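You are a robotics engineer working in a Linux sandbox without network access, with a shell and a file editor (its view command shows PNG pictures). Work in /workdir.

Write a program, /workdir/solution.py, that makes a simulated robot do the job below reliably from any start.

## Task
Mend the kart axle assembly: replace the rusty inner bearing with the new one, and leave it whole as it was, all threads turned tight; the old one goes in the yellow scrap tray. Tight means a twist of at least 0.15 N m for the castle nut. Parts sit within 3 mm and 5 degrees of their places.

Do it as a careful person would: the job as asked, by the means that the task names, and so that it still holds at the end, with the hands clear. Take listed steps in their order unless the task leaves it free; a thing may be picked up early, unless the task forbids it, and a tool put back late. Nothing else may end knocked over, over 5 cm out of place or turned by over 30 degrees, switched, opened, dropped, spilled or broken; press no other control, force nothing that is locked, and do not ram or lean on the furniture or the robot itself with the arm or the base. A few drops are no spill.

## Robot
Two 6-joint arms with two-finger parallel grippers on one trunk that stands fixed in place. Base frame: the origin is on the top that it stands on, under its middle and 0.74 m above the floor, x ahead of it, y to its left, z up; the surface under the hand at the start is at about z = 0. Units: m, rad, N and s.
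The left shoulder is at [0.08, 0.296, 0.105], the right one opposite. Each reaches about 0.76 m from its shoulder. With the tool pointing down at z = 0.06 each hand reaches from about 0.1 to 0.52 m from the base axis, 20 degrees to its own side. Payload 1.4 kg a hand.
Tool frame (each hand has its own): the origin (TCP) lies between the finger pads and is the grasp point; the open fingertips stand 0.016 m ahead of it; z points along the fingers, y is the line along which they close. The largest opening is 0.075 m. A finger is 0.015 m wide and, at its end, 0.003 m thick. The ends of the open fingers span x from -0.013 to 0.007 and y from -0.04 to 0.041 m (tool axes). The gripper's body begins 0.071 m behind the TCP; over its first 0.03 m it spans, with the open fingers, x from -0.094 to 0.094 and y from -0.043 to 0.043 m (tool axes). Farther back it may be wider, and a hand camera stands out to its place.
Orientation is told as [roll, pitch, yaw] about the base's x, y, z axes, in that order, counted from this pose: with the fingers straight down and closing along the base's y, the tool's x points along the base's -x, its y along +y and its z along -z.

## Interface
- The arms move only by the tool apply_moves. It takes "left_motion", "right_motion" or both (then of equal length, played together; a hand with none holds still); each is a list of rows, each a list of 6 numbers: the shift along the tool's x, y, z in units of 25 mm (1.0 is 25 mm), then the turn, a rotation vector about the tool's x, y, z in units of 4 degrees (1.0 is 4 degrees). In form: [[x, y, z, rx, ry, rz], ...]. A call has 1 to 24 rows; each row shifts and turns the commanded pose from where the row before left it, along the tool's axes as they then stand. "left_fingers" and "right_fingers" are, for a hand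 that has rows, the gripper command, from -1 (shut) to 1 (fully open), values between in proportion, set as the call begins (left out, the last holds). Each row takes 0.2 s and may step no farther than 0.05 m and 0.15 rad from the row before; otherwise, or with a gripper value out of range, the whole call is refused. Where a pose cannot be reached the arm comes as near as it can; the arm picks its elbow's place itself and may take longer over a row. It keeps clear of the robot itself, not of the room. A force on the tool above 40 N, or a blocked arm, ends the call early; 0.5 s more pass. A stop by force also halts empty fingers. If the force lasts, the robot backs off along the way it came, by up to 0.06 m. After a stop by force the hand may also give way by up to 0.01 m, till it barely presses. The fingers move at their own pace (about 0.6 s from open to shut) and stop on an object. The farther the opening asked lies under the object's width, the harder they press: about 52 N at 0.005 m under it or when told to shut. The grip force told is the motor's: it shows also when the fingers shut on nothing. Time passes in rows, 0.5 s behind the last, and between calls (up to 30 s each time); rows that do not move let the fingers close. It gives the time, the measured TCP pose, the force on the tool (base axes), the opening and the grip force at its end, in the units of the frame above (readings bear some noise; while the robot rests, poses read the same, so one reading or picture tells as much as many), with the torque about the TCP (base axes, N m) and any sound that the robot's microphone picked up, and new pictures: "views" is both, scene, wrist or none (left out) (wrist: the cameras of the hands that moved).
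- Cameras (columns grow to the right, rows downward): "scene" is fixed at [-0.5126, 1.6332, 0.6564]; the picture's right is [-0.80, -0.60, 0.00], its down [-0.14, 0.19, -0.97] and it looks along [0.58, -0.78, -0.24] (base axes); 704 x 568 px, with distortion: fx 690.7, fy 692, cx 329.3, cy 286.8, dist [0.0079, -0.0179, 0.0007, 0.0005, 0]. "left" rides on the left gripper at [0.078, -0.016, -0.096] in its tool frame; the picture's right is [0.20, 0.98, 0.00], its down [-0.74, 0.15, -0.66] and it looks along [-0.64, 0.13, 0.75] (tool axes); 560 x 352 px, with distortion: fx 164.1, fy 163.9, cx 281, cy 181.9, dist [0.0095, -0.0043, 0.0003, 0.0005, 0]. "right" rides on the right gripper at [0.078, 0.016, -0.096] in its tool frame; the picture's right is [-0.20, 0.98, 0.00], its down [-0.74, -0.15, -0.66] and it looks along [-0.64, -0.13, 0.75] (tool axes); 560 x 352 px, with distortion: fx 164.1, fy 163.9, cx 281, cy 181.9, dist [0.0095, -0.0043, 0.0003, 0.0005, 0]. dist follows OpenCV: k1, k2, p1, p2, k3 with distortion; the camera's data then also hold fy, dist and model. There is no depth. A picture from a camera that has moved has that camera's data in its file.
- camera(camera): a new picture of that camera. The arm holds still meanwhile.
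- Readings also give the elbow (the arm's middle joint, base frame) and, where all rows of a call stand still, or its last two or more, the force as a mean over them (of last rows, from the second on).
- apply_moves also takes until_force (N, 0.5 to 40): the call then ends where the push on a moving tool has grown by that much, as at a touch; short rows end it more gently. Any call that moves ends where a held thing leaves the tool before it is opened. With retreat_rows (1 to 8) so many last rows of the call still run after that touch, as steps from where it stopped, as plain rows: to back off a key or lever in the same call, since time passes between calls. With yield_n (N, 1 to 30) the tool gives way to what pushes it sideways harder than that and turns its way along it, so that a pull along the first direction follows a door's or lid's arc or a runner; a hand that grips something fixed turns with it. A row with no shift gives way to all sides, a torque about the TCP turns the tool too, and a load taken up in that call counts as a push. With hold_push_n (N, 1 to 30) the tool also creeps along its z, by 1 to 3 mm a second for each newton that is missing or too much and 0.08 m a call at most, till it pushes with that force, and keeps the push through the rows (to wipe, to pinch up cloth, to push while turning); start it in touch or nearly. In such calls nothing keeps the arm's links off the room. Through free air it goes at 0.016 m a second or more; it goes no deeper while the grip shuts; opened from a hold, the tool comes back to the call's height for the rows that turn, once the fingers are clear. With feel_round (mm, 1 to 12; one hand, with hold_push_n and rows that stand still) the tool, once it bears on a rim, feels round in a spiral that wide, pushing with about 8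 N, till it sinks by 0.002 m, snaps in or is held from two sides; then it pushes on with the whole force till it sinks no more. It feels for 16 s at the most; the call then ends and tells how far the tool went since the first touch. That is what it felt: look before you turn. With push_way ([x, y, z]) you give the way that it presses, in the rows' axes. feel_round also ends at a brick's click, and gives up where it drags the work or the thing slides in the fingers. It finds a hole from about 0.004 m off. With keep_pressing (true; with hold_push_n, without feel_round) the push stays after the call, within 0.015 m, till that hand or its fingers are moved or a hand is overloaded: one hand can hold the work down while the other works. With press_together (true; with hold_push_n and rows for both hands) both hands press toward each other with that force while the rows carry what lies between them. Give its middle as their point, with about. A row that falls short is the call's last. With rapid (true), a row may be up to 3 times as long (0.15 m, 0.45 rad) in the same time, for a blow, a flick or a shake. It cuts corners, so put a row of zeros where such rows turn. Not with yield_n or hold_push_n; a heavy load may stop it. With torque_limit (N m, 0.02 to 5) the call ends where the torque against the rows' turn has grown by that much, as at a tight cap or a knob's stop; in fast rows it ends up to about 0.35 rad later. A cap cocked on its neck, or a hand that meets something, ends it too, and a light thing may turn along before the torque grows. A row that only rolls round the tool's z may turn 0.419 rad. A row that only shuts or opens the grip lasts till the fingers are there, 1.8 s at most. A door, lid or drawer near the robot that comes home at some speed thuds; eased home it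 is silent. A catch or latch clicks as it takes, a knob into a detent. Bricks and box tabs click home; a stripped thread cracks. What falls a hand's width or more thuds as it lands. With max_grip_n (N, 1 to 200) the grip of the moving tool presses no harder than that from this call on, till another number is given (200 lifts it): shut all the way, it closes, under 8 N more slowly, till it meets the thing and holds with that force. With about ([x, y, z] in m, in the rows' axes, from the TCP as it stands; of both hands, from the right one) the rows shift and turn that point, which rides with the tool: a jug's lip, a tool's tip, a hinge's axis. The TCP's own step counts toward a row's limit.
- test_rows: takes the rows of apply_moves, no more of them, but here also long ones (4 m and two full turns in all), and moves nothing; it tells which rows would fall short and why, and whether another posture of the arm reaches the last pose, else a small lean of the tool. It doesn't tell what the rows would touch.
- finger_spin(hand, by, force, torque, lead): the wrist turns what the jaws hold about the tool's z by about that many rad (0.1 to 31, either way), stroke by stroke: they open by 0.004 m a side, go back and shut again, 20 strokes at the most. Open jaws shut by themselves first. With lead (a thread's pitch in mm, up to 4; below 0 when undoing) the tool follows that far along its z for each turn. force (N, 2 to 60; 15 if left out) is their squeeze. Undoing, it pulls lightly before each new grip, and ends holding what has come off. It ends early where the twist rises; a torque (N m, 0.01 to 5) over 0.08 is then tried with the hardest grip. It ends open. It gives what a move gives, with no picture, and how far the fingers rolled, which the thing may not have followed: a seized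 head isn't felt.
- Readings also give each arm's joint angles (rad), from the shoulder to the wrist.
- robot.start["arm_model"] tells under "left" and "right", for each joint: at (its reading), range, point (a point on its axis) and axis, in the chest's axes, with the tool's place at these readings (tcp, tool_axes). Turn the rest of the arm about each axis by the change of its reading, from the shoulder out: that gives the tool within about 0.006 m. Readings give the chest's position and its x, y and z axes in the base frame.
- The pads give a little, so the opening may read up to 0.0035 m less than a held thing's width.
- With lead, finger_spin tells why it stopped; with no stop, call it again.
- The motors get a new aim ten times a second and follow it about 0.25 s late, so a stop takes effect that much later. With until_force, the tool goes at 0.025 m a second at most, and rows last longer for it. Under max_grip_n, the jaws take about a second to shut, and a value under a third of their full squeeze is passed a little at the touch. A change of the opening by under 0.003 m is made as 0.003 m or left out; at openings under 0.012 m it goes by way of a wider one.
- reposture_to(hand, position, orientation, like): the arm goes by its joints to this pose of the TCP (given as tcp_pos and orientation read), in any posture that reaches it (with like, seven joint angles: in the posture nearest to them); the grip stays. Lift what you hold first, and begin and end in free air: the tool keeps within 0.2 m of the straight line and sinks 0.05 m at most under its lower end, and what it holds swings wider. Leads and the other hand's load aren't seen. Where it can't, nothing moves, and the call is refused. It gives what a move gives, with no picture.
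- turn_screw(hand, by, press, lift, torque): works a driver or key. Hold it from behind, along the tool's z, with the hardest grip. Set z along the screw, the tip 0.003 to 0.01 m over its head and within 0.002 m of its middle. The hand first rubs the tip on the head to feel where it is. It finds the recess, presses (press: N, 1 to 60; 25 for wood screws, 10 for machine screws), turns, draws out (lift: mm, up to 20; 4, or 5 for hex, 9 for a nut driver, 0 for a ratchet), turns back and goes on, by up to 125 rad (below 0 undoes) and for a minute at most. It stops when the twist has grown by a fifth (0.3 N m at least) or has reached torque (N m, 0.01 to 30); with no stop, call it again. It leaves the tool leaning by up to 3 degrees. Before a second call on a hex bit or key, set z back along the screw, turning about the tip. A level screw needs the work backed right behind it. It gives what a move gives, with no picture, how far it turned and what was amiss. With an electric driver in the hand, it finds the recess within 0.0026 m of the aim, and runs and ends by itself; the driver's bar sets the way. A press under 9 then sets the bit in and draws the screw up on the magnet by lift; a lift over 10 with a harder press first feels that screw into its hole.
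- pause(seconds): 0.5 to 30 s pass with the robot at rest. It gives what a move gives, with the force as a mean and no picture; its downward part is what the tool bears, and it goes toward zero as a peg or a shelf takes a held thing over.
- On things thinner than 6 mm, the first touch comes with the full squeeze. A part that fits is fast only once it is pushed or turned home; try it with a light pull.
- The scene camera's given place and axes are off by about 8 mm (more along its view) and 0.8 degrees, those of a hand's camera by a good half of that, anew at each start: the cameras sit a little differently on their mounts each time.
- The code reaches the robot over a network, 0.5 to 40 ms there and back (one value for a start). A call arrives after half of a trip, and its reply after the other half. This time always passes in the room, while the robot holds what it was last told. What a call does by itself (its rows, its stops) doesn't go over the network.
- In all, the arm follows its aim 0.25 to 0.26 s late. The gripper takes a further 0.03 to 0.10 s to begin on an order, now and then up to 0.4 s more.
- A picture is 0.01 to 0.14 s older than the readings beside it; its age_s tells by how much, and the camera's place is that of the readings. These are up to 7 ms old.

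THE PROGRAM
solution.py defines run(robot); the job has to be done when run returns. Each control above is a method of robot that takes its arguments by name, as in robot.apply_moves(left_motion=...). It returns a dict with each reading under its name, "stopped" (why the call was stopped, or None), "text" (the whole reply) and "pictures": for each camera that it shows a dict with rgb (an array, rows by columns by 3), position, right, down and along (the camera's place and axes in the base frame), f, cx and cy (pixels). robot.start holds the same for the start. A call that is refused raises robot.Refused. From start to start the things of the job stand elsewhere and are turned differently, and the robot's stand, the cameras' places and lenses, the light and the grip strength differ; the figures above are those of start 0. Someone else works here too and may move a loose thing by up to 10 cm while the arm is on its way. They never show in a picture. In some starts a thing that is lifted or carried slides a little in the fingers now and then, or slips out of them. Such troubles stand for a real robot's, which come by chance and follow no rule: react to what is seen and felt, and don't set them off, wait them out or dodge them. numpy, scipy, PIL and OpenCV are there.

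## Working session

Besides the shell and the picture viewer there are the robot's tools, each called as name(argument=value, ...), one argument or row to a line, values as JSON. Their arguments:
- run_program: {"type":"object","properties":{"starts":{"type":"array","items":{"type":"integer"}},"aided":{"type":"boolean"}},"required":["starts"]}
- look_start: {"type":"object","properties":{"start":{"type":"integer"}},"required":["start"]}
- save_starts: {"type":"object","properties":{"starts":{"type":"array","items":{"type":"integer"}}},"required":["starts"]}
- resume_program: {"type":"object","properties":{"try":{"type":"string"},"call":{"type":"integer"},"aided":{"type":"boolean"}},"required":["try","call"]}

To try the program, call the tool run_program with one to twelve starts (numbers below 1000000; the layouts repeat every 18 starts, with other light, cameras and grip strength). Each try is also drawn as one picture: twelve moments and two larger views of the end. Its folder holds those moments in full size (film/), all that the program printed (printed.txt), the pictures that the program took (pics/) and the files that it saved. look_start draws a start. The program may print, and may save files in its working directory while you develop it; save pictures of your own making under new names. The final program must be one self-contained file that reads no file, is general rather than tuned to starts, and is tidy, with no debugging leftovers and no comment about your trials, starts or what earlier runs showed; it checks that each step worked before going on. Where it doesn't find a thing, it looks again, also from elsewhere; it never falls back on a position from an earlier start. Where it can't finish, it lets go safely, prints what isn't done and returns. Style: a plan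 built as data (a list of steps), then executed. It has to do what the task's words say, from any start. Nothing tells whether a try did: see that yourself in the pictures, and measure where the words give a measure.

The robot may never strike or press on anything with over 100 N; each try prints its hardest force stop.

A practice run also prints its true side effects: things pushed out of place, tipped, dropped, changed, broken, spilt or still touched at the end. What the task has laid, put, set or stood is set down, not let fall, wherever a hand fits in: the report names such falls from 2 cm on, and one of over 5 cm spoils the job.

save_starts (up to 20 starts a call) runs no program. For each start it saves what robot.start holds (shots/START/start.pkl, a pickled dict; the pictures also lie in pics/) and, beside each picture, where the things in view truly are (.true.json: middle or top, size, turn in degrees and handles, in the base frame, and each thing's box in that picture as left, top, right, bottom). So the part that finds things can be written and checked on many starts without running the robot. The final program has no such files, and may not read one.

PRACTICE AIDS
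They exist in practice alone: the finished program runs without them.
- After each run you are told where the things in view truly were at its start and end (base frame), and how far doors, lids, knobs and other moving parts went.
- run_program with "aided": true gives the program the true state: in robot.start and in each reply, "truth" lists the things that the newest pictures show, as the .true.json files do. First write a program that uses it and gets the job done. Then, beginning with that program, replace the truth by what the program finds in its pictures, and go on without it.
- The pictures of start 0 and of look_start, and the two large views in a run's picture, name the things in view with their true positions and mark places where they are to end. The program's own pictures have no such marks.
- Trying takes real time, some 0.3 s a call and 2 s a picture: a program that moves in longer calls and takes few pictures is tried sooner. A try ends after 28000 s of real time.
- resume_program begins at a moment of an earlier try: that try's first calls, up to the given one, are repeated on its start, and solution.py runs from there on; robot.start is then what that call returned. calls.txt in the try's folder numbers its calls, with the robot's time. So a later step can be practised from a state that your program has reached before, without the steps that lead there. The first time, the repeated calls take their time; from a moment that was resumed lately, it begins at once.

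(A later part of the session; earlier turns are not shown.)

```bash
cd /workdir && cat dev/p1.py dev/p2.py
```

```text
import math
from collections import defaultdict
from contextlib import suppress
from dataclasses import dataclass
from functools import cached_property
from itertools import product

import cv2
import numpy as np
from scipy.ndimage import binary_opening, distance_transform_edt, gaussian_filter1d, maximum_filter1d
from scipy.spatial.transform import Rotation

ORIGIN = np.zeros(3)
UP = np.array([0.0, 0.0, 1.0])
FLAT = np.eye(3)[:2]
DOWN = np.diag([-1.0, 1.0, -1.0])
JOINTS = [0, 1, 3, 4, 5, 6]
OPEN = 0.075
TIP = 0.016


class Mishap(Exception):
    """A step went wrong."""


class Lost(Mishap):
    """A part is gone from the place where it was last known to be."""

    def __init__(self, part, place):
        super().__init__(f"the {part.name} is lost")
        self.part, self.place = part, place


# ---------------------------------------------------------------- geometry

def spin(vector):
    return cv2.Rodrigues(np.asarray(vector, float))[0]


def turn_of(matrix):
    return Rotation.from_matrix(matrix).as_rotvec()


def heading(yaw):
    return np.array([math.cos(yaw), math.sin(yaw), 0.0])


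def bearing(vector):
    return math.atan2(vector[1], vector[0])


def circle(radius, z, count):
    angles = np.arange(count) * 2 * math.pi / count
    return np.c_[radius * np.cos(angles), radius * np.sin(angles), np.full(count, z)]


def at(xy, z):
    return np.array([xy[0], xy[1], z])


def unit(vectors):
    return vectors / (np.linalg.norm(vectors, axis=-1, keepdims=True) + 1e-12)


def aim(yaw, lean=0.0):
    """Tool axes with level jaws and the fingers leaning from straight down toward the heading yaw."""
    return spin([0, 0, yaw]) @ spin([0, -lean, 0]) @ DOWN


def attitude(pose):
    """The yaw and the lean of a tool's pose."""
    yaw = math.atan2(-pose.R[0, 1], pose.R[1, 1])
    return yaw, math.atan2(pose.R[:, 2] @ heading(yaw), -pose.R[2, 2])


def overlap(points, drums, margin):
    """How far points have to rise to clear upright drums (x, y, radius, bottom, top)."""
    drums = np.array(drums)
    near = np.linalg.norm(points[:, None, :2] - drums[:, :2], axis=2) < drums[:, 2] + margin
    return max(0.0, np.max(near * (drums[:, 4] + margin - points[:, 2:])))


class Pose:
    """A rigid transform."""

    def __init__(self, p=(0, 0, 0), R=None):
        self.p = np.array(p, float)
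        self.R = np.eye(3) if R is None else R

    def __mul__(self, other):
        return Pose(self.p + self.R @ other.p, self.R @ other.R)

    def __call__(self, points):
        return self.p + np.asarray(points) @ self.R.T

    def inverse(self):
        return Pose(-self.R.T @ self.p, self.R.T)

    def shifted(self, step):
        return Pose(self.p + step, self.R)

    def nudged(self, x):
        return Pose(self.p + x[:3], spin(x[3:6]) @ self.R)

    def minus(self, other):
        return np.r_[self.p - other.p, turn_of(self.R @ other.R.T)]


class Chain:
    """Kinematics of one arm, as its motors read it."""

    def __init__(self, start, side):
        model, chest = start["arm_model"][side], np.array(start["chest position"])
        self.rest = np.array(model["at"])[JOINTS]
        self.limits = np.array(model["range"])[JOINTS]
        self.points = np.array(model["point"])[JOINTS] + chest
        self.axes = unit(np.array(model["axis"])[JOINTS])
        self.tool = Pose(model["tcp"] + chest, Rotation.from_matrix(np.transpose(model["tool_axes"])).as_matrix())

    def forward(self, q):
        """The tool's pose, and a point and the direction of each joint's axis."""
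        frame, points, axes = Pose(), [], []
        for point, axis, angle in zip(self.points, self.axes, q - self.rest):
            points.append(frame(point))
            axes.append(frame.R @ axis)
            R = spin(axis * angle)
            frame = frame * Pose(point - R @ point, R)
        return frame * self.tool, np.array(points), np.array(axes)

    def solve(self, pose):
        """Joint angles for a pose, and the room left to the nearest limit (below 0: out of reach)."""
        flat = pose.p - self.points[0]
        q = np.array([math.atan2(flat[1], flat[0]) * self.axes[0, 2], 0.3, 1.6, 1.1, 1.57, 0.0])
        for _ in range(40):
            tool, points, axes = self.forward(q)
            error = pose.minus(tool) * [1, 1, 1, 0.3, 0.3, 0.3]
            if np.abs(error).max() < 2e-5:
                room = np.minimum(q - self.limits[:, 0], self.limits[:, 1] - q)
                return q, min(room.min(), q[2] - 0.45)
            jac = np.vstack([np.cross(axes, tool.p - points).T, 0.3 * axes.T])
            step = np.linalg.solve(jac.T @ jac + 1e-5 * np.eye(6), jac.T @ error)
            q = q + step * min(1.0, 0.5 / np.abs(step).max())
        return q, -1.0


# ---------------------------------------------------------------- pictures

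# Ranges of the three tones of View.tones.
COLOURS = {"grey": [(-0.25, -0.06), (0.07, 0.28), (-0.7, 2)], "black": [(-0.22, 0.02), (-0.04, 0.25), (-4, -0.35)],
           "red": [(0.22, 2), (-0.06, 0.4), (-4, 0.3)], "blue": [(-2, -0.15), (0.28, 3), (-4, 1)],
           "brass": [(-0.1, 0.36), (-3, -0.25), (-4, 1)], "rust": [(0.08, 1), (-0.7, -0.02), (-4, -0.5)],
           "yellow": [(-0.1, 0.3), (-3, -0.42), (-4, 1)], "wood": [(-0.06, 0.09), (-0.14, 0.07), (-1.0, 0.6)]}


class View:
    """A picture with its lens and the pose of its camera."""

    def __init__(self, picture):
        self.image = np.asarray(picture["rgb"], np.float32)
        axes = np.transpose([picture["right"], picture["down"], picture["along"]])
        self.given = Pose(picture["position"], Rotation.from_matrix(axes).as_matrix())
        self.pose = self.given
        self.K = np.array([[picture["f"], 0, picture["cx"]], [0, picture.get("fy", picture["f"]), picture["cy"]], [0, 0, 1.0]])
        self.dist = np.array(picture.get("dist", np.zeros(5)), float)
        self.blocked = np.zeros(self.image.shape[:2], np.uint8)
        self.known_slopes = {}

    @cached_property
    def tones(self):
        """Per pixel the logarithms of red over green, blue over green and green, each less that of the table."""
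        red, green, blue = np.moveaxis(np.log(cv2.GaussianBlur(self.image, (0, 0), 0.6) + 8), -1, 0)
        tones = np.dstack([red - green, blue - green, green])
        wood = (red - blue > 0.1) & (red - blue < 0.7) & (np.abs(red + blue - 2 * green) < 0.2) & (green > np.median(green) - 0.3)
        return tones - np.median(tones[wood | ~wood.any()], axis=0)

    def coloured(self, colour):
        """The mask of one of the COLOURS."""
        low, high = np.transpose(COLOURS[colour])
        return (((self.tones > low) & (self.tones < high)).all(2) & (self.blocked == 0)).astype(np.float32)

    def slopes(self, weights):
        """Products of the tones' slopes (uu, uv, vv), summed with these weights."""
        if weights not in self.known_slopes:
            du, dv = np.gradient(self.tones * np.float32(weights), axis=(1, 0))
            self.known_slopes[weights] = np.dstack([(du * du).sum(2), (du * dv).sum(2), (dv * dv).sum(2)])
        return self.known_slopes[weights]

    def project(self, points, pose=None):
        pose = pose or self.pose
        local = (np.asarray(points) - pose.p) @ pose.R
        x, y = np.moveaxis(local[..., :2] / np.maximum(local[..., 2:], 1e-3), -1, 0)
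        k1, k2, p1, p2, k3 = self.dist
        r2 = np.minimum(x * x + y * y, 5.0)
        gain = 1 + r2 * (k1 + r2 * (k2 + r2 * k3))
        u = x * gain + 2 * p1 * x * y + p2 * (r2 + 2 * x * x)
        v = y * gain + p1 * (r2 + 2 * y * y) + 2 * p2 * x * y
        return np.stack([u * self.K[0, 0] + self.K[0, 2], v * self.K[1, 1] + self.K[1, 2]], -1)

    def rays(self, pixels):
        flat = cv2.undistortPoints(np.asarray(pixels, float).reshape(-1, 1, 2), self.K, self.dist).reshape(-1, 2)
        return unit(np.c_[flat, np.ones(len(flat))] @ self.pose.R.T)

    def on_level(self, pixels, z):
        rays = self.rays(pixels)
        return self.pose.p + rays * ((z - self.pose.p[2]) / np.minimum(rays[:, 2], -1e-3))[:, None]

    def sample(self, image, pixels):
        grid = np.asarray(pixels, np.float32)
        return cv2.remap(image, grid[..., 0], grid[..., 1], cv2.INTER_LINEAR, borderMode=cv2.BORDER_REPLICATE)

    def shows(self, pixels):
        """Which pixels lie in the picture and are not covered by the hand or its load."""
        size = np.array(self.image.shape[1::-1])
        u, v = np.moveaxis(np.clip(np.round(pixels), 0, size - 1).astype(int), -1, 0)
        return ((pixels > 3) & (pixels < size - 4)).all(-1) & (self.blocked[v, u] == 0)

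    def block(self, points, pose=None, margin=3):
        """Marks the outline of a convex body as covered."""
        hull = cv2.convexHull(np.clip(self.project(points, pose), -2000, 2000).round().astype(np.int32))
        cv2.fillConvexPoly(self.blocked, hull, 1)
        cv2.polylines(self.blocked, [hull], True, 1, 2 * margin)

    def normals(self, points, tangents, pose=None):
        pixels = self.project(points, pose)
        along = unit(self.project(points + tangents * 1e-4, pose) - pixels)
        return pixels, along[..., ::-1] * [1, -1]

    def edges(self, points, tangents, colours, reach, pose=None):
        """Seeks each model point's edge along its normal; colours weigh the change (all zero: any change)."""
        pixels, normals = self.normals(points, tangents, pose)
        steps = np.arange(-reach - 3, reach + 3.01, 0.5)
        line = pixels[:, None] + normals[:, None] * steps[:, None]
        along = normals[:, None, ::-1] * [1, -1]
        profile = sum(self.sample(self.image, line + k * along) for k in (-1, 0, 1)) / 3
        slope = 2 * gaussian_filter1d(profile, 1.4, axis=1, order=1)
        colours = np.broadcast_to(colours, (len(points), 3))
        change = np.where(colours.any(1)[:, None], (slope * colours[:, None]).sum(2), np.linalg.norm(slope, axis=2) / 1.7)
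        peak = (change[:, 6:-6] * np.exp(-0.5 * (steps[6:-6] / reach) ** 2)).argmax(1) + 6
        row = np.arange(len(points))
        for _ in range(2):
            peak += (change[row, peak + 1] > change[row, peak]).astype(int) - (change[row, peak - 1] > change[row, peak])
        before, top, after = change[row, peak - 1], change[row, peak], change[row, peak + 1]
        offset = steps[peak] + 0.25 * (before - after) / np.minimum(before - 2 * top + after, -1e-6)
        strength = top * ((top >= before) & (top >= after) & self.shows(pixels))
        return pixels + normals * np.clip(offset, -reach - 2, reach + 2)[:, None], normals, strength

    def best_shift(self, points, tangents, colours, reach, pose=None, blur=2.0):
        """The shift of the whole outline, in pixels, that lays it best on the picture's edges."""
        pixels, normals = self.normals(points, tangents, pose)
        smooth = cv2.GaussianBlur(self.image, (0, 0), blur)
        slopes = [np.pad(g * (self.blocked == 0)[..., None], ((2 * reach,) * 2, (2 * reach,) * 2, (0, 0)))
                  for g in np.gradient(smooth, axis=(1, 0))]
        score = np.zeros((2 * reach + 1,) * 2)
        for (u, v), normal, colour in zip(pixels.round().astype(int) + reach, normals, np.broadcast_to(colours, (len(points), 3))):
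            du, dv = (s[max(v, 0):v + 2 * reach + 1, max(u, 0):u + 2 * reach + 1] for s in slopes)
            if min(u, v) >= 0 and du.shape[:2] == score.shape:
                score += np.clip((du * normal[0] + dv * normal[1]) @ colour, -5, 6)
        return np.array(np.unravel_index(score.argmax(), score.shape))[::-1] - reach


def hidden(eye, points, drums, pad=0.002):
    """Which points lie behind one of the drums."""
    result = np.zeros(len(points), bool)
    sight = eye - points
    rise = np.where(np.abs(sight[:, 2]) < 1e-9, 1e-9, sight[:, 2])
    for x, y, radius, bottom, top in drums:
        a, b = (bottom - pad - points[:, 2]) / rise, (top + pad - points[:, 2]) / rise
        first, last = np.maximum(np.minimum(a, b), 0), np.minimum(np.maximum(a, b), 1)
        offset = points[:, :2] - [x, y]
        nearest = -(offset * sight[:, :2]).sum(1) / ((sight[:, :2] ** 2).sum(1) + 1e-12)
        nearest = np.clip(nearest, first, np.maximum(first, last))
        result |= (last > first) & (np.linalg.norm(offset + sight[:, :2] * nearest[:, None], axis=1) < radius + pad)
    return result


def settle(misfit, x, spread, width, rounds=4):
    """Robust least squares of pixel misfits, with a prior on x about zero (spread: its covariance)."""
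    prior = np.linalg.inv(spread)
    for _ in range(rounds):
        residual = misfit(x)
        jac = np.transpose([(misfit(x + 1e-5 * step) - residual) / 1e-5 for step in np.eye(len(x))]).reshape(-1, len(x))
        weight = 1 / (1 + (residual / width) ** 2) / max(width, 0.5) ** 2
        information, pull = jac.T @ (jac * weight[:, None]), -jac.T @ (weight * residual)
        goal = information @ x + pull
        x = np.linalg.solve(information + prior, goal)
    return x, information, goal


# ---------------------------------------------------------------- known shapes

PLATE_HALF, PLATE_BOTTOM, PLATE_TOP = 0.0614, 0.0027, 0.0073
FLANGE_RADIUS, FLANGE_BOTTOM, FLANGE_TOP, STUD_CIRCLE = 0.05, 0.0466, 0.0497, 0.037
AXLE_TIP, THREAD, PITCH = 0.125, 0.009, 0.0015
AXLE = [(0, 0, 0.021, 0, 0.036), (0, 0, 0.01, 0.036, AXLE_TIP)]
TO_WOOD, FROM_RED, TO_LIGHT, ANY = (1, 0, -0.5), (-1, 1.25, 0), (0.34, 0.33, 0.33), (0, 0, 0)

# A finger's corners in tool axes, y counted outward from its pad.
FINGER = np.array([[-0.0599, 0.0032, -0.045], [-0.0066, 0, 0.0144], [0.0065, 0, 0.016], [0.0065, 0.0026, 0.016],
                   [0.0065, 0.0074, -0.0107], [0.0065, 0.0206, -0.042], [0.0065, 0.003, -0.062], [0.0065, 0.026, -0.062],
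                   [-0.06, 0.024, -0.062]])
FINGER_EDGES = [(0, 1, 14), (1, 2, 2), (2, 3, 1), (3, 4, 8), (4, 5, 10)]
PALM = np.mgrid[-0.07:0.011:2j, -0.075:0.075:2j, -0.1:-0.054:2j].reshape(3, -1).T
RAIL = np.mgrid[-0.06:0.011:5j, -0.055:0.055:7j, -0.07:-0.058:2j].reshape(3, -1).T
BODY = np.mgrid[-0.094:0.094:11j, -0.043:0.043:6j, -0.1:-0.071:2j].reshape(3, -1).T
CAMERA = np.mgrid[0.06:0.1:3j, -0.04:0.04:5j, -0.13:-0.085:3j].reshape(3, -1).T


def finger(sign, width):
    return (FINGER + [0, width / 2, 0]) * [1, sign, 1]


def grasp(point, tips, yaw, lean):
    """The tool's pose with its pads over a point and the fingertips at a height."""
    rise = TIP * math.cos(lean) + 0.0065 * math.sin(lean)
    return Pose(at(point, tips + rise) - heading(yaw) * (0.013 * math.sin(lean) - 0.002), aim(yaw, lean))


def hand_points(pose, width):
    """Points all over the gripper."""
    edges = [np.linspace(*finger(sign, width)[[a, b]], 7) for sign in (-1, 1) for a, b in ((0, 1), (2, 6), (3, 5), (5, 7), (7, 8))]
    return pose(np.vstack(edges + [RAIL, BODY, CAMERA]))


def finger_outline(width, eye):
    points, tangents = [], []
    for sign in (-1, 1):
        corners = finger(sign, width)
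        inner_face_seen = sign * eye[1] < width / 2 - 0.005
        for a, b, count in FINGER_EDGES[0 if inner_face_seen else 2:]:
            points += [corners[a] + (corners[b] - corners[a]) * u for u in np.linspace(0, 1, count + 2)[1:-1]]
            tangents += [sign * unit(corners[b] - corners[a])] * count
    return np.array(points), np.array(tangents)


def stand_outline(eye, turn, drums, with_flange):
    """The visible outline of the base plate and, while the hub is on, of its flange."""
    points, tangents = [], []
    for side in range(4):
        out, along = heading(turn + side * math.pi / 2), heading(turn + (side + 1) * math.pi / 2)
        z = PLATE_BOTTOM if eye @ out > PLATE_HALF else PLATE_TOP
        points += [(out + along * u) * PLATE_HALF + UP * z for u in np.linspace(-0.92, 0.92, 24)]
        tangents += [-along] * 24
    colours = [TO_WOOD] * len(points)
    seen = ~hidden(eye, np.array(points), drums, 0.004)
    if with_flange:
        ring = [heading(a) for a in np.linspace(0, 2 * math.pi, 60, endpoint=False)]
        rim = [out * FLANGE_RADIUS + UP * (FLANGE_BOTTOM if eye @ out > FLANGE_RADIUS else FLANGE_TOP) for out in ring]
        seen = np.r_[seen, ~hidden(eye, np.array(rim), [d for d in drums if d[2] < 0.04])]
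        points, tangents, colours = points + rim, tangents + [np.cross(out, UP) for out in ring], colours + [FROM_RED] * 60
    return np.array(points)[seen], np.array(tangents)[seen], np.array(colours)[seen]


# ---------------------------------------------------------------- calibration

class Calibration:
    """Where an arm truly is in the frame of the axle's base plate, learnt from its camera's pictures.

    The unknowns are joint offsets, the camera's seat, the arm's foot, the tool's seat, sag, and the play of the first joint.
    """

    OFFSET, SEAT, FOOT, TOOL, SAG, PLAY = slice(0, 6), slice(6, 12), slice(12, 18), slice(18, 21), slice(21, 24), 24
    SPREAD = np.r_[[0.04] * 6, [0.006] * 3, [0.007] * 3, 0.025, 0.025, 0.012, 0.008, 0.008, 0.05, [0.0015] * 3, [0.02, 0.03, 0.02], 0.0005]
    MEAN = np.r_[np.zeros(21), 0.006, 0.018, 0.0, -0.0021]
    LOOSE = np.radians([0.08, 0.05, 0.05, 0.06, 0.08, 0.1])

    def __init__(self, chain, origin):
        self.chain, self.origin = chain, Pose(origin)
        self.x = self.MEAN.copy()
        self.covariance = np.diag(self.SPREAD ** 2)
        self.seat_fit = np.zeros((6, 6)), np.zeros(6)
        self.sightings = []

    def frames(self, q, play, x=None, slack=0.0):
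        """The map from the read tool pose to the true one, and the joints' true axes."""
        x = self.x if x is None else x
        read, points, _ = self.chain.forward(q)
        lever = (read.p - 0.1 * read.R[:, 2] - points[1:4])[:, :2] @ unit((points[3] - points[0])[:2])
        angles = q + x[self.OFFSET] + slack
        angles[1:4] += x[self.SAG] * (lever - [0.25, 0.25, 0.0]) / 0.25
        angles[0] += x[self.PLAY] * play
        true, points, axes = self.chain.forward(angles)
        foot = self.origin * Pose(self.chain.points[0] + x[self.FOOT][:3], spin(x[self.FOOT][3:])) * Pose(-self.chain.points[0])
        return foot * true * Pose(x[self.TOOL]) * read.inverse(), foot(points), axes @ foot.R.T

    def seat(self, given, x=None):
        """The camera's true pose in tool axes."""
        return given.nudged((self.x if x is None else x)[self.SEAT])

    def camera(self, shot, x=None):
        """The camera's pose for a picture and how it moves with each joint."""
        mapping, points, axes = self.frames(shot["q"], shot["play"], x)
        pose = mapping * shot["tool"] * self.seat(shot["seat"], x)
        return pose, np.vstack([np.cross(axes, pose.p - points).T, axes.T])

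    def linearised(self, shot):
        pose, by_joint = self.camera(shot)
        by_x = np.transpose([self.camera(shot, self.x + 1e-5 * step)[0].minus(pose) / 1e-5 for step in np.eye(len(self.x))])
        return pose, by_x, by_joint

    def expect(self, shot):
        pose, by_x, by_joint = self.linearised(shot)
        return pose, by_x @ self.covariance @ by_x.T + (by_joint * self.LOOSE ** 2) @ by_joint.T

    def learn(self, shot=None):
        """Takes in a measured camera pose; returns the joint slack that this picture alone calls for."""
        if shot:
            self.sightings.append(shot)
        slack = np.zeros(6)
        early = len(self.sightings) <= 8
        for _ in range(2 if early else 1):
            information = np.diag(self.SPREAD ** -2.0)
            goal = information @ self.MEAN
            information[self.SEAT, self.SEAT] += self.seat_fit[0]
            goal[self.SEAT] += self.seat_fit[1]
            for seen in self.sightings:
                if early or "terms" not in seen:
                    pose, by_x, by_joint = self.linearised(seen)
                    loose = (by_joint * self.LOOSE ** 2) @ by_joint.T
                    damp = np.linalg.inv(np.eye(6) + seen["information"] @ loose)
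                    pull = damp @ (seen["goal"] - seen["information"] @ (pose.minus(seen["about"]) - by_x @ self.x))
                    seen["terms"] = by_x, by_joint, damp @ seen["information"], pull
                by_x, _, weight, pull = seen["terms"]
                information += by_x.T @ weight @ by_x
                goal += by_x.T @ pull
            self.covariance = np.linalg.inv(information)
            self.x = self.covariance @ goal
        if shot:
            by_x, by_joint, weight, pull = shot["terms"]
            slack = self.LOOSE ** 2 * (by_joint.T @ (pull - weight @ by_x @ self.x))
        return slack


def without_last(information, goal, spread):
    """Drops the last unknown, the blur's widening of edges, from a fit."""
    share = information[:-1, -1] / (information[-1, -1] + spread ** -2)
    return information[:-1, :-1] - np.outer(share, information[-1, :-1]), goal[:-1] - share * goal[-1]


def fit_seat(shots):
    """Fits the camera's seat to the fingers' outline in pictures (view, given seat, opening)."""
    view, given, width = shots[0]
    spread = np.diag(np.r_[Calibration.SPREAD[Calibration.SEAT], 0.2] ** 2)
    best = None
    for depth in (-0.01, 0.0, 0.01):
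        pose = given.shifted(given.R[:, 2] * depth)
        shift = view.best_shift(*finger_outline(width, pose.p), np.array(TO_LIGHT), 24, pose)
        x = np.r_[pose.p - given.p - given.R[:, :2] @ shift * 0.115 / view.K[0, 0], np.zeros(4)]
        for reach in (6, 4, 3, 2, 2):
            found = []
            for picture, seat, opening in shots:
                points, tangents = finger_outline(opening, seat.p + x[:3])
                pixels, normals, strength = picture.edges(points, tangents, TO_LIGHT, reach, seat.nudged(x))
                found.append((picture, seat, points[strength > 4], pixels[strength > 4], normals[strength > 4], len(points)))

            def misfit(x):
                return np.concatenate([((v.project(p, s.nudged(x)) - m) * n).sum(1) + 0.25 + x[6] for v, s, p, m, n, _ in found])

            x, information, goal = settle(misfit, x, spread, 0.2 * reach)
        share = (np.abs(misfit(x)) < 0.6).sum() / sum(f[-1] for f in found)
        if best is None or share > best[0]:
            best = share, without_last(information, goal, 0.2)
    return best


def fit_stand(view, expected, spread, outline):
    """Fits the camera's pose to the base plate; gives the share of the outline that was found, and the fit."""
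    x = np.zeros(7)
    jac = np.transpose([(view.project(UP * 0.02, expected.nudged(1e-5 * s)) - view.project(UP * 0.02, expected)) / 1e-5 for s in np.eye(6)])
    doubt = math.sqrt(np.trace(jac @ spread @ jac.T))
    if doubt > 2 and len(outline(expected.p)[0]):
        shift = view.best_shift(*outline(expected.p), int(min(50, 6 + 3 * doubt)), expected)
        x[:6] = spread @ jac.T @ np.linalg.solve(jac @ spread @ jac.T, shift)
    prior = np.diag(np.r_[np.full(3, 0.0005), np.full(3, 0.001), 0.15] ** 2)
    prior[:6, :6] += spread
    for reach in (8, 5, 3, 2, 2) if doubt > 2 else (4, 2, 2):
        pose = expected.nudged(x)
        points, tangents, colours = outline(pose.p)
        count = view.shows(view.project(points, pose)).sum() if len(points) else 0
        if count < 20:
            return 0.0, None
        pixels, normals, strength = view.edges(points, tangents, colours, reach, pose)
        points, pixels, normals = (a[strength > 3.5] for a in (points, pixels, normals))

        def misfit(x):
            return ((view.project(points, expected.nudged(x)) - pixels) * normals).sum(1) + 0.25 + x[6]

        x, information, goal = settle(misfit, x, prior, 0.18 * reach)
    return (np.abs(misfit(x)) < 0.6).sum() / count, without_last(information, goal, 0.15)
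```

```bash
cd /workdir && cat dev/p2b.py dev/p2c.py
```

```text
# ---------------------------------------------------------------- the parts

@dataclass(eq=False)
class Part:
    """A round part. Lengths are in m, heights count from its bottom."""

    name: str
    steps: list     # (radius, bottom, top) of each step of its outside
    rings: list     # radii of further circles on its top
    colour: str
    patch: tuple    # (radius, height) of a circle that shows this colour
    seat: float     # height of its bottom on the axle
    hold: float     # height of the fingertips that hold it
    width: float    # what the opening reads then
    gap: float      # opening with which the fingers come and go
    lean: float = 0.3
    weights: tuple = (1, 1, 0.8)    # of the tones whose edges outline it

    @property
    def radius(self):
        return max(step[0] for step in self.steps)

    @property
    def height(self):
        return self.steps[-1][2]

    def drums(self, p):
        return [(p[0], p[1], radius, p[2] + bottom, p[2] + top) for radius, bottom, top in self.steps]

    def outline(self, eye):
        """Points and tangents of the edges that show from an eye in the part's own frame."""
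        points, tangents = [], []
        for radius, z in [(s[0], z) for s in self.steps for z in s[1:]] + [(r, self.height) for r in self.rings]:
            out = circle(1.0, 0.0, int(12 + 1000 * radius))
            points.append(out * radius + UP * z)
            tangents.append(np.cross(UP, out))
        for radius, bottom, top in self.steps:
            for sign in (-1, 1):
                angle = bearing(eye) + sign * math.acos(min(1.0, radius / math.hypot(*eye[:2])))
                z = np.arange(bottom + 0.002, top - 0.001, 0.004)
                points.append(heading(angle) * radius + z[:, None] * UP)
                tangents.append(np.tile(UP, (len(z), 1)))
        points, tangents = np.vstack(points), np.vstack(tangents)
        seen = ~hidden(eye, points, self.drums((0, 0, 0)), -0.0004)
        return points[seen], tangents[seen]


CAP = Part("dust cap", [(0.0253, 0, 0.047)], [], "grey", (0.014, 0.049), 0.085, 0.018, 0.0503, OPEN, weights=(2, 2, 0.8))
NUT = Part("castle nut", [(0.0127, 0, 0.0138)], [], "brass", (0.008, 0.008), 0.111, 0.002, 0.023, 0.04, weights=(1, 2, 0.2))
COLLAR = Part("collar", [(0.0127, 0, 0.009)], [0.008], "black", (0.0103, 0.009), 0.101, 0.001, 0.024, 0.034)
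OUTER = Part("outer bearing", [(0.0162, 0, 0.008), (0.02, 0.008, 0.016)], [0.016, 0.0107, 0.0076], "black", (0.0133, 0.016), 0.085, 0.0105, 0.038, 0.054)
HUB = Part("hub", [(0.05, 0.0086, 0.0117), (0.026, 0.0117, 0.047), (0.023, 0.047, 0.055)], [0.017], "red", (0.045, 0.012), 0.038, 0.034, 0.0506, 0.062)
SPACER = Part("spacer", [(0.0126, 0, 0.0365)], [0.0102], "brass", (0.006, 0.018), 0.048, 0.021, 0.0239, 0.04)
OLD = Part("rusty bearing", [(0.021, 0, 0.012)], [0.019, 0.0127, 0.0102], "rust", (0.019, 0.007), 0.036, 0.0025, 0.04, 0.056, 0.5)
NEW = Part("new bearing", [(0.021, 0, 0.012)], [0.0188, 0.0124], "blue", (0.0156, 0.012), 0.036, 0.001, 0.04, 0.056, 0.5)


def agreement(view, part, pose, shifts, softness, covers=()):
    """How well the picture's edges agree with a part's outline at a pose, for each of several shifts (1 at best)."""
    points, tangents = part.outline(pose.inverse()(view.pose.p))
    points, tangents = pose(points), tangents @ pose.R.T
    pixels, normals = view.normals(points, tangents)
    keep = view.shows(pixels) & ~hidden(view.pose.p, points, covers, 0.001)
    if keep.sum() < max(12, 0.3 * len(keep)):
        return np.zeros(len(shifts))
    xx, xy, yy = np.moveaxis(view.sample(view.slopes(part.weights), view.project(points[keep] + shifts[:, None])), -1, 0)
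    u, v = normals[keep].T
    across = xx * u * u + 2 * xy * u * v + yy * v * v
    return ((2 * across - xx - yy) / np.sqrt((xx + yy + 1e-6) * (xx + yy + softness ** 2))).mean(1)


def lattice(reach, step, *axes):
    """Shifts on a grid along some axes."""
    line = np.arange(-round(reach / step), round(reach / step) + 1) * step
    return np.stack(np.meshgrid(*[line] * len(axes)), -1).reshape(-1, len(axes)) @ np.array(axes, float)


def fit_part(view, part, pose, reach, axes, covers=()):
    """Shifts a part along some axes to where the picture shows it; gives its pose and the agreement there."""
    for span, step, softness in ((reach, 0.001, 0.04), (0.0015, 0.00025, 0.15)):
        shifts = lattice(span, step, *axes)
        pose = pose.shifted(shifts[agreement(view, part, pose, shifts, softness, covers).argmax()])
    return pose, agreement(view, part, pose, np.zeros((1, 3)), 0.04, covers)[0]


# ---------------------------------------------------------------- finding things

TRAY_AREA, TRAY_FLOOR, TRAY_TOP = 0.012, 0.004, 0.028
CELL = 0.002
PLAN_VIEW = lattice(0.45, CELL, *FLAT).reshape(451, 451, 3)


def from_above(view, colour, z, covers=()):
    """A level grid about the camera, and where on it the picture shows a colour."""
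    points = PLAN_VIEW + at(view.pose.p, z)
    pixels = view.project(points)
    mask = view.sample(view.coloured(colour), pixels) * view.shows(pixels)
    mask[mask > 0] *= ~hidden(view.pose.p, points[mask > 0], covers, 0.004)
    return points, mask


def candidates(view, part, bottom, covers=()):
    """Places where a part's colour shows in a patch of its size, best first."""
    points, mask = from_above(view, part.colour, bottom + part.patch[1], covers)
    size = round((1.6 * part.radius + 0.005) / CELL)
    distance = np.hypot(*np.mgrid[-size - 1:size + 2, -size - 1:size + 2])
    inner, outer = (np.maximum(0, 1 - np.abs(distance - radius)) for radius in (part.patch[0] / CELL, size))
    share = cv2.filter2D(mask, -1, inner / inner.sum() - outer / outer.sum())
    share[(np.linalg.norm(points - view.pose.p, axis=2) > 0.5) | (np.linalg.norm(points, axis=2) > 0.45)] = 0
    peaks = []
    while len(peaks) < 5 and share.max() > 0.22:
        row, column = np.unravel_index(share.argmax(), share.shape)
        peaks.append(at(points[row, column], 0.0))
        cv2.circle(share, (int(column), int(row)), size // 2, 0, -1)
    return peaks


def colour_share(view, part, pose):
    return view.sample(view.coloured(part.colour), view.project(pose(circle(*part.patch, 24)))[None]).mean()


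def find_part(view, part, covers, heaps, hint=None):
    """Where a part stands on the table, clear of other things; places near the hint count for more."""
    best, found = 0.5, None
    for guess in candidates(view, part, 0.0, covers) + ([] if hint is None else [hint]):
        pose, score = fit_part(view, part, Pose(guess), 0.012, FLAT, covers)
        if hint is not None:
            score += 0.1 - np.linalg.norm(pose.p - hint)
        clear = overlap(pose.p[None], AXLE + heaps, 0.02) < 0.1 and overlap(pose.p[None], covers, 0.002) < 0.01
        if score > best and clear and np.linalg.norm(pose.p) > part.radius + 0.018 and colour_share(view, part, pose) > 0.2:
            best, found = score, pose.p
    return found


def shows_on_axle(view, part, seat):
    shaft = [] if part in (NUT, CAP) else [(0, 0, 0.006, OLD.seat, AXLE_TIP)]
    pose, score = fit_part(view, part, Pose(seat), 0.002, FLAT, shaft)
    return score + colour_share(view, part, pose) > 1.0


def find_studs(views, covers):
    """The bearing of the hub's four studs, which show against its red flange."""
    points = np.vstack([circle(STUD_CIRCLE, FLANGE_TOP + z, 720) for z in (0.004, 0.009, 0.014)])
    pale = seen = 0
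    for view in views:
        pixels = view.project(points)
        backed = np.linalg.norm(view.on_level(pixels, FLANGE_TOP)[:, :2], axis=1) < FLANGE_RADIUS - 0.002
        clear = backed & view.shows(pixels) & ~hidden(view.pose.p, points, [drum for drum in covers if drum[2] < STUD_CIRCLE])
        pale += ((1 - view.sample(view.coloured("red"), pixels[None])[0]) * clear).reshape(-1, 180).sum(0)
        seen += clear.reshape(-1, 180).sum(0)
    return gaussian_filter1d(pale / np.maximum(seen, 1), 10, mode="wrap").argmax() * math.tau / 720


def find_tray(view, covers):
    """The share of the yellow tray that the picture shows, and the corners of that piece."""
    inside = True
    for z in (0.002, TRAY_TOP):
        points, mask = from_above(view, "yellow", z, covers)
        mask = np.uint8((mask > 0.5) & (np.linalg.norm(points, axis=2) < 0.45))
        count, labels, stats, _ = cv2.connectedComponentsWithStats(cv2.morphologyEx(mask, cv2.MORPH_CLOSE, np.ones((5, 5))))
        if count < 2:
            return 0.0, None
        patch = np.uint8(labels == 1 + stats[1:, cv2.CC_STAT_AREA].argmax())
        inside &= cv2.fillConvexPoly(patch, cv2.convexHull(cv2.findNonZero(patch)), 1) > 0
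    if not inside.any():
        return 0.0, None
    corners = cv2.boxPoints(cv2.minAreaRect(np.float32(points[inside][:, :2])))
    return inside.sum() * CELL ** 2 / TRAY_AREA, np.c_[corners, np.zeros(4)]
```

```bash
cd /workdir && cat dev/p3.py
```

```text
# ---------------------------------------------------------------- one hand

BIAS_LIMIT = np.array([0.012, 0.012, 0.025, 0.07, 0.07, 0.07])


@dataclass
class Load:
    """A part between the fingers."""

    part: Part
    offset: np.ndarray  # of the middle of its bottom, in tool axes
    yaw: float          # of the tool as it gripped
    lean: float

    def tool(self, point, yaw):
        """The tool's pose that stands the part upright on a point."""
        axes = aim(yaw, self.lean)
        return Pose(point - axes @ self.offset, axes)

    def points(self, pose):
        rings = [circle(radius, z, 20) for radius in (self.part.radius, self.part.radius / 2) for z in (0.0, self.part.height)]
        return pose(self.offset) + np.vstack(rings)


class Hand:
    """Moves one arm to true poses in the frame of the axle's base plate."""

    def __init__(self, robot, side):
        self.robot, self.side, self.reply = robot, side, robot.start
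        self.inward = 1 if side == "right" else -1
        self.chain = Chain(robot.start, side)
        self.q = np.array(self.reading("joint angles"))[JOINTS]
        self.command, self.bias = self.read_pose(), np.zeros(6)
        self.given_seat = self.command.inverse() * View(robot.start["pictures"][side]).given
        self.load, self.snapped = None, False
        self.spurned = []   # poses that were tried in vain
        self.turned = defaultdict(float)    # how far it has turned each part about the upright
        self.forget(ORIGIN)

    def forget(self, origin):
        """Begins the calibration anew, with the robot's origin about at this place."""
        self.calibration = Calibration(self.chain, origin)
        self.play, self.slack = 0.0, np.zeros(6)
        self.seat_known = self.calibrated = False

    # Where it is and where it can go

    def reading(self, name):
        return self.reply[f"{self.side}_{name}"]

    @property
    def width(self):
        return self.reading("gripper_width")

    def read_pose(self):
        return Pose(self.reading("tcp_pos"), Rotation.from_euler("xyz", self.reading("orientation")).as_matrix() @ DOWN)

    def correction(self, q):
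        return self.calibration.frames(q, self.play, slack=self.slack)[0]

    def pose(self):
        return self.correction(self.q) * self.read_pose()

    def lag(self):
        """How far the tool is above its command; it presses down with about 0.85 N for each mm."""
        return self.read_pose().p[2] - self.command.p[2]

    def presses(self, lag):
        """Whether the tool is held up by this much; unless the force shows it too, friction is allowed for."""
        return self.lag() > lag + (0.0 if self.reading("force")[2] > 3.5 else 0.01)

    def foot(self):
        return at(self.calibration.frames(self.q, 0.0)[1][0], 0.0)

    def radial(self, point):
        return bearing(point - self.foot())

    def polar(self, pose):
        """A pose as distance and bearing from the arm's foot, height, yaw from that bearing, and lean."""
        yaw, lean = attitude(pose)
        radial = self.radial(pose.p)
        return np.array([math.hypot(*(pose.p - self.foot())[:2]), radial, pose.p[2], math.remainder(yaw - radial, math.tau), lean])

    def posed(self, distance, radial, z, turn, lean):
        return Pose(at(self.foot() + distance * heading(radial), z), aim(radial + turn, lean))

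    def as_read(self, pose):
        """What the motors read when the tool truly is at a pose, and the room that the joints then have."""
        q = self.q
        for _ in range(3):
            read = self.correction(q).inverse() * pose
            q, room = self.chain.solve(read)
            if room == -1.0:
                break
        return read, room

    def reaches(self, *poses):
        return all(self.as_read(pose)[1] >= 0.04 for pose in poses)

    def stretched(self, pose):
        """The pose with as much more lean as the arm needs to reach it."""
        yaw, lean = attitude(pose)
        return next(filter(self.reaches, (Pose(pose.p, aim(yaw, lean + more)) for more in np.arange(0, 0.5, 0.05))), pose)

    def is_allowed(self, *poses):
        """Whether the robot would go through these poses without coming too near itself; a refusal is kept in mind."""
        reads = [self.command] + [self.as_read(pose)[0] for pose in poses]
        steps = [before.inverse() * after for before, after in zip(reads, reads[1:])]
        rows = [np.r_[step.p / 0.025, np.degrees(turn_of(step.R)) / 4].tolist() for step in steps]
        refused = "fall short" in self.robot.test_rows(**{f"{self.side}_motion": rows})["text"]
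        if refused:
            self.spurned.append(poses[-1])
        return not refused

    def has_spurned(self, pose):
        return any(np.abs(pose.minus(tried) * [1, 1, 1, 0.1, 0.1, 0.1]).max() < 0.008 for tried in self.spurned)

    def load_place(self):
        return self.pose()(self.load.offset)

    def bulk(self, pose, width):
        points = hand_points(pose, width)
        return np.vstack([points, self.load.points(pose)]) if self.load else points

    # Moving

    def call(self, control, **arguments):
        self.reply = {**self.reply, **getattr(self.robot, control)(**arguments)}
        q = np.array(self.reading("joint angles"))[JOINTS]
        self.play = float(np.clip(self.play + (q[0] - self.q[0]) / 0.002, -1, 1))
        self.slack = self.slack * math.exp(-np.abs(q - self.q).max() / 0.3)
        self.q = q
        self.snapped |= any(line.startswith("heard") and "snap" in line for line in self.reply["text"].splitlines())
        return self.reply

    def rows_to(self, goal, step):
        """Rows from the commanded pose to a goal; they lie on the robot's grid of 0.1 mm and 0.01 degrees."""
        start, rows = self.command, []
        whole = turn_of(start.R.T @ goal.R)
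        count = max(1, math.ceil(np.linalg.norm(goal.p - start.p) / step), math.ceil(np.linalg.norm(whole) / min(5 * step, 0.147)))
        for share in np.arange(1, count + 1) / count:
            shift = np.round((start.p + share * (goal.p - start.p) - self.command.p) @ self.command.R, 4)
            turn = np.round(np.degrees(turn_of(self.command.R.T @ start.R @ spin(share * whole))), 2)
            self.command = self.command * Pose(shift, spin(np.radians(turn)))
            rows.append(np.r_[shift / 0.025, turn / 4].tolist())
        return rows

    def play_rows(self, rows, opening=None, **options):
        """Runs rows; tells whether they ran to their end."""
        if opening is not None:
            options[f"{self.side}_fingers"] = float(np.clip(2 * opening / OPEN - 1, -1, 1))
        for first in range(0, len(rows), 24):
            reply = self.call("apply_moves", **{f"{self.side}_motion": rows[first:first + 24]}, **options)
            cut_short = reply["stopped"] or "out of reach" in reply["text"]
            if cut_short:
                self.command = self.read_pose()
            if self.load and self.width < self.load.part.width / 2:
                self.command, place = self.read_pose(), self.load_place()
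                raise Lost(self.let_go(), place)
            if cut_short:
                return False
        return True

    def move(self, *poses, step=0.03, **options):
        goals = [self.as_read(pose)[0].nudged(self.bias) for pose in poses]
        return self.play_rows([row for goal in goals for row in self.rows_to(goal, step)], **options)

    def trim(self, pose, tolerance=0.0006, tries=8):
        """Works off what friction and sag leave between the tool and the pose that it was sent to."""
        for _ in range(tries):
            error = pose.minus(self.pose())
            if np.linalg.norm(error[:3]) < tolerance and np.linalg.norm(error[3:]) < 15 * tolerance:
                break
            self.bias = np.clip(self.bias + 0.8 * error, -BIAS_LIMIT, BIAS_LIMIT)
            self.move(pose, step=0.01)

    def go(self, pose, tolerance=0.0006, tries=8):
        if not self.move(pose, step=0.01):
            raise Mishap("the arm was stopped")
        self.trim(pose, tolerance, tries)

    def lower(self, goal, press=0.008):
        """Sinks to a pose in short legs, or till it presses on something or snaps home; gives the height that is left."""
        left = asked = self.pose().p[2] - goal.p[2]
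        tilt = self.bias[3:].copy()
        while left > 0.0005:
            leg = min(0.006, left + 0.001)
            asked -= leg
            moved = self.move(goal.shifted(UP * asked), step=0.0035)
            error = goal.minus(self.pose())
            sunk, left = left + error[2], -error[2]
            self.bias[:2] = np.clip(self.bias[:2] + 0.5 * error[:2], -0.007, 0.007)
            if not moved or self.snapped or (self.presses(press) and sunk < leg / 2):
                self.bias[2:] = 0.0, *tilt
                self.move(goal.shifted(UP * left))
                return left
            if self.presses(0.01):
                self.bias[3:] = np.clip(self.bias[3:] + 0.8 * error[3:], -0.12, 0.12)
        self.bias[2] += asked
        return left

    def feel_round(self, point, yaw):
        """Presses the load lightly on what has stopped it at a point and slides it in a spiral; tells whether it sank."""
        for turns in np.arange(1, 73).reshape(3, 24) / 8:
            self.move(*(self.load.tool(point + heading(math.tau * turn) * (0.003 + 0.0011 * turn) - UP * 0.005, yaw) for turn in turns))
            place = self.load_place()
            if place[2] < point[2] - 0.002:
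                break
        self.move(self.load.tool(place, yaw))
        return place[2] < point[2] - 0.002

    def rise(self, height, step=0.015):
        self.play_rows(self.rows_to(self.as_read(self.pose().shifted(UP * height))[0].nudged(self.bias), step))

    def set_fingers(self, opening):
        self.play_rows([[0.0] * 6], opening=opening, max_grip_n=200)

    def take(self, part, point):
        """Shuts the fingers on a part that stands on a point."""
        self.set_fingers(0.0)
        excess = self.width - part.width
        if not -0.002 < excess < 0.004:
            self.set_fingers(part.gap)
            raise Lost(part, point) if excess < 0 else Mishap(f"the fingers did not close on the {part.name}")
        self.load = Load(part, self.pose().inverse()(point) * [1, 0, 1], *attitude(self.pose()))

    def let_go(self):
        load, self.load = self.load, None
        self.turned[load.part] += math.remainder(attitude(self.pose())[0] - load.yaw, math.tau)
        self.set_fingers(load.part.gap)
        return load.part

    # Seeing

    def picture(self):
        """A picture with the camera's expected pose, and the hand and its load masked out."""
        view = View(self.call("camera", camera=self.side)["pictures"][self.side])
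        view.shot = {"q": self.q, "play": self.play, "seat": self.given_seat, "tool": view.given * self.given_seat.inverse()}
        self.place(view)
        for body in (finger(-1, self.width), finger(1, self.width), PALM):
            view.block(body, self.calibration.seat(self.given_seat))
        if self.load:
            view.block(self.load.points(self.pose()))
        return view

    def place(self, view):
        view.pose = self.correction(self.q) * view.shot["tool"] * self.calibration.seat(self.given_seat)

    def learn_seat(self):
        """Finds how the camera sits on the hand from the fingers' outline."""
        shots = []
        for opening in (OPEN, 0.025, 0.05):
            self.set_fingers(opening)
            view = self.picture()
            view.blocked[:] = 0
            shots.append((view, self.given_seat, self.width))
        self.set_fingers(OPEN)
        share, fit = fit_seat(shots)
        self.seat_known = share > 0.5
        if self.seat_known:
            self.calibration.seat_fit = fit
            self.calibration.learn()

    def sight(self, view, outline):
        """Corrects the calibration and the view's pose by the base plate; tells whether that was seen."""
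        expected, spread = self.calibration.expect(view.shot)
        share, fit = fit_stand(view, expected, spread, outline)
        if share > 0.6:
            self.slack = self.calibration.learn(dict(view.shot, about=expected, information=fit[0], goal=fit[1]))
            self.place(view)
        return share > 0.6
```

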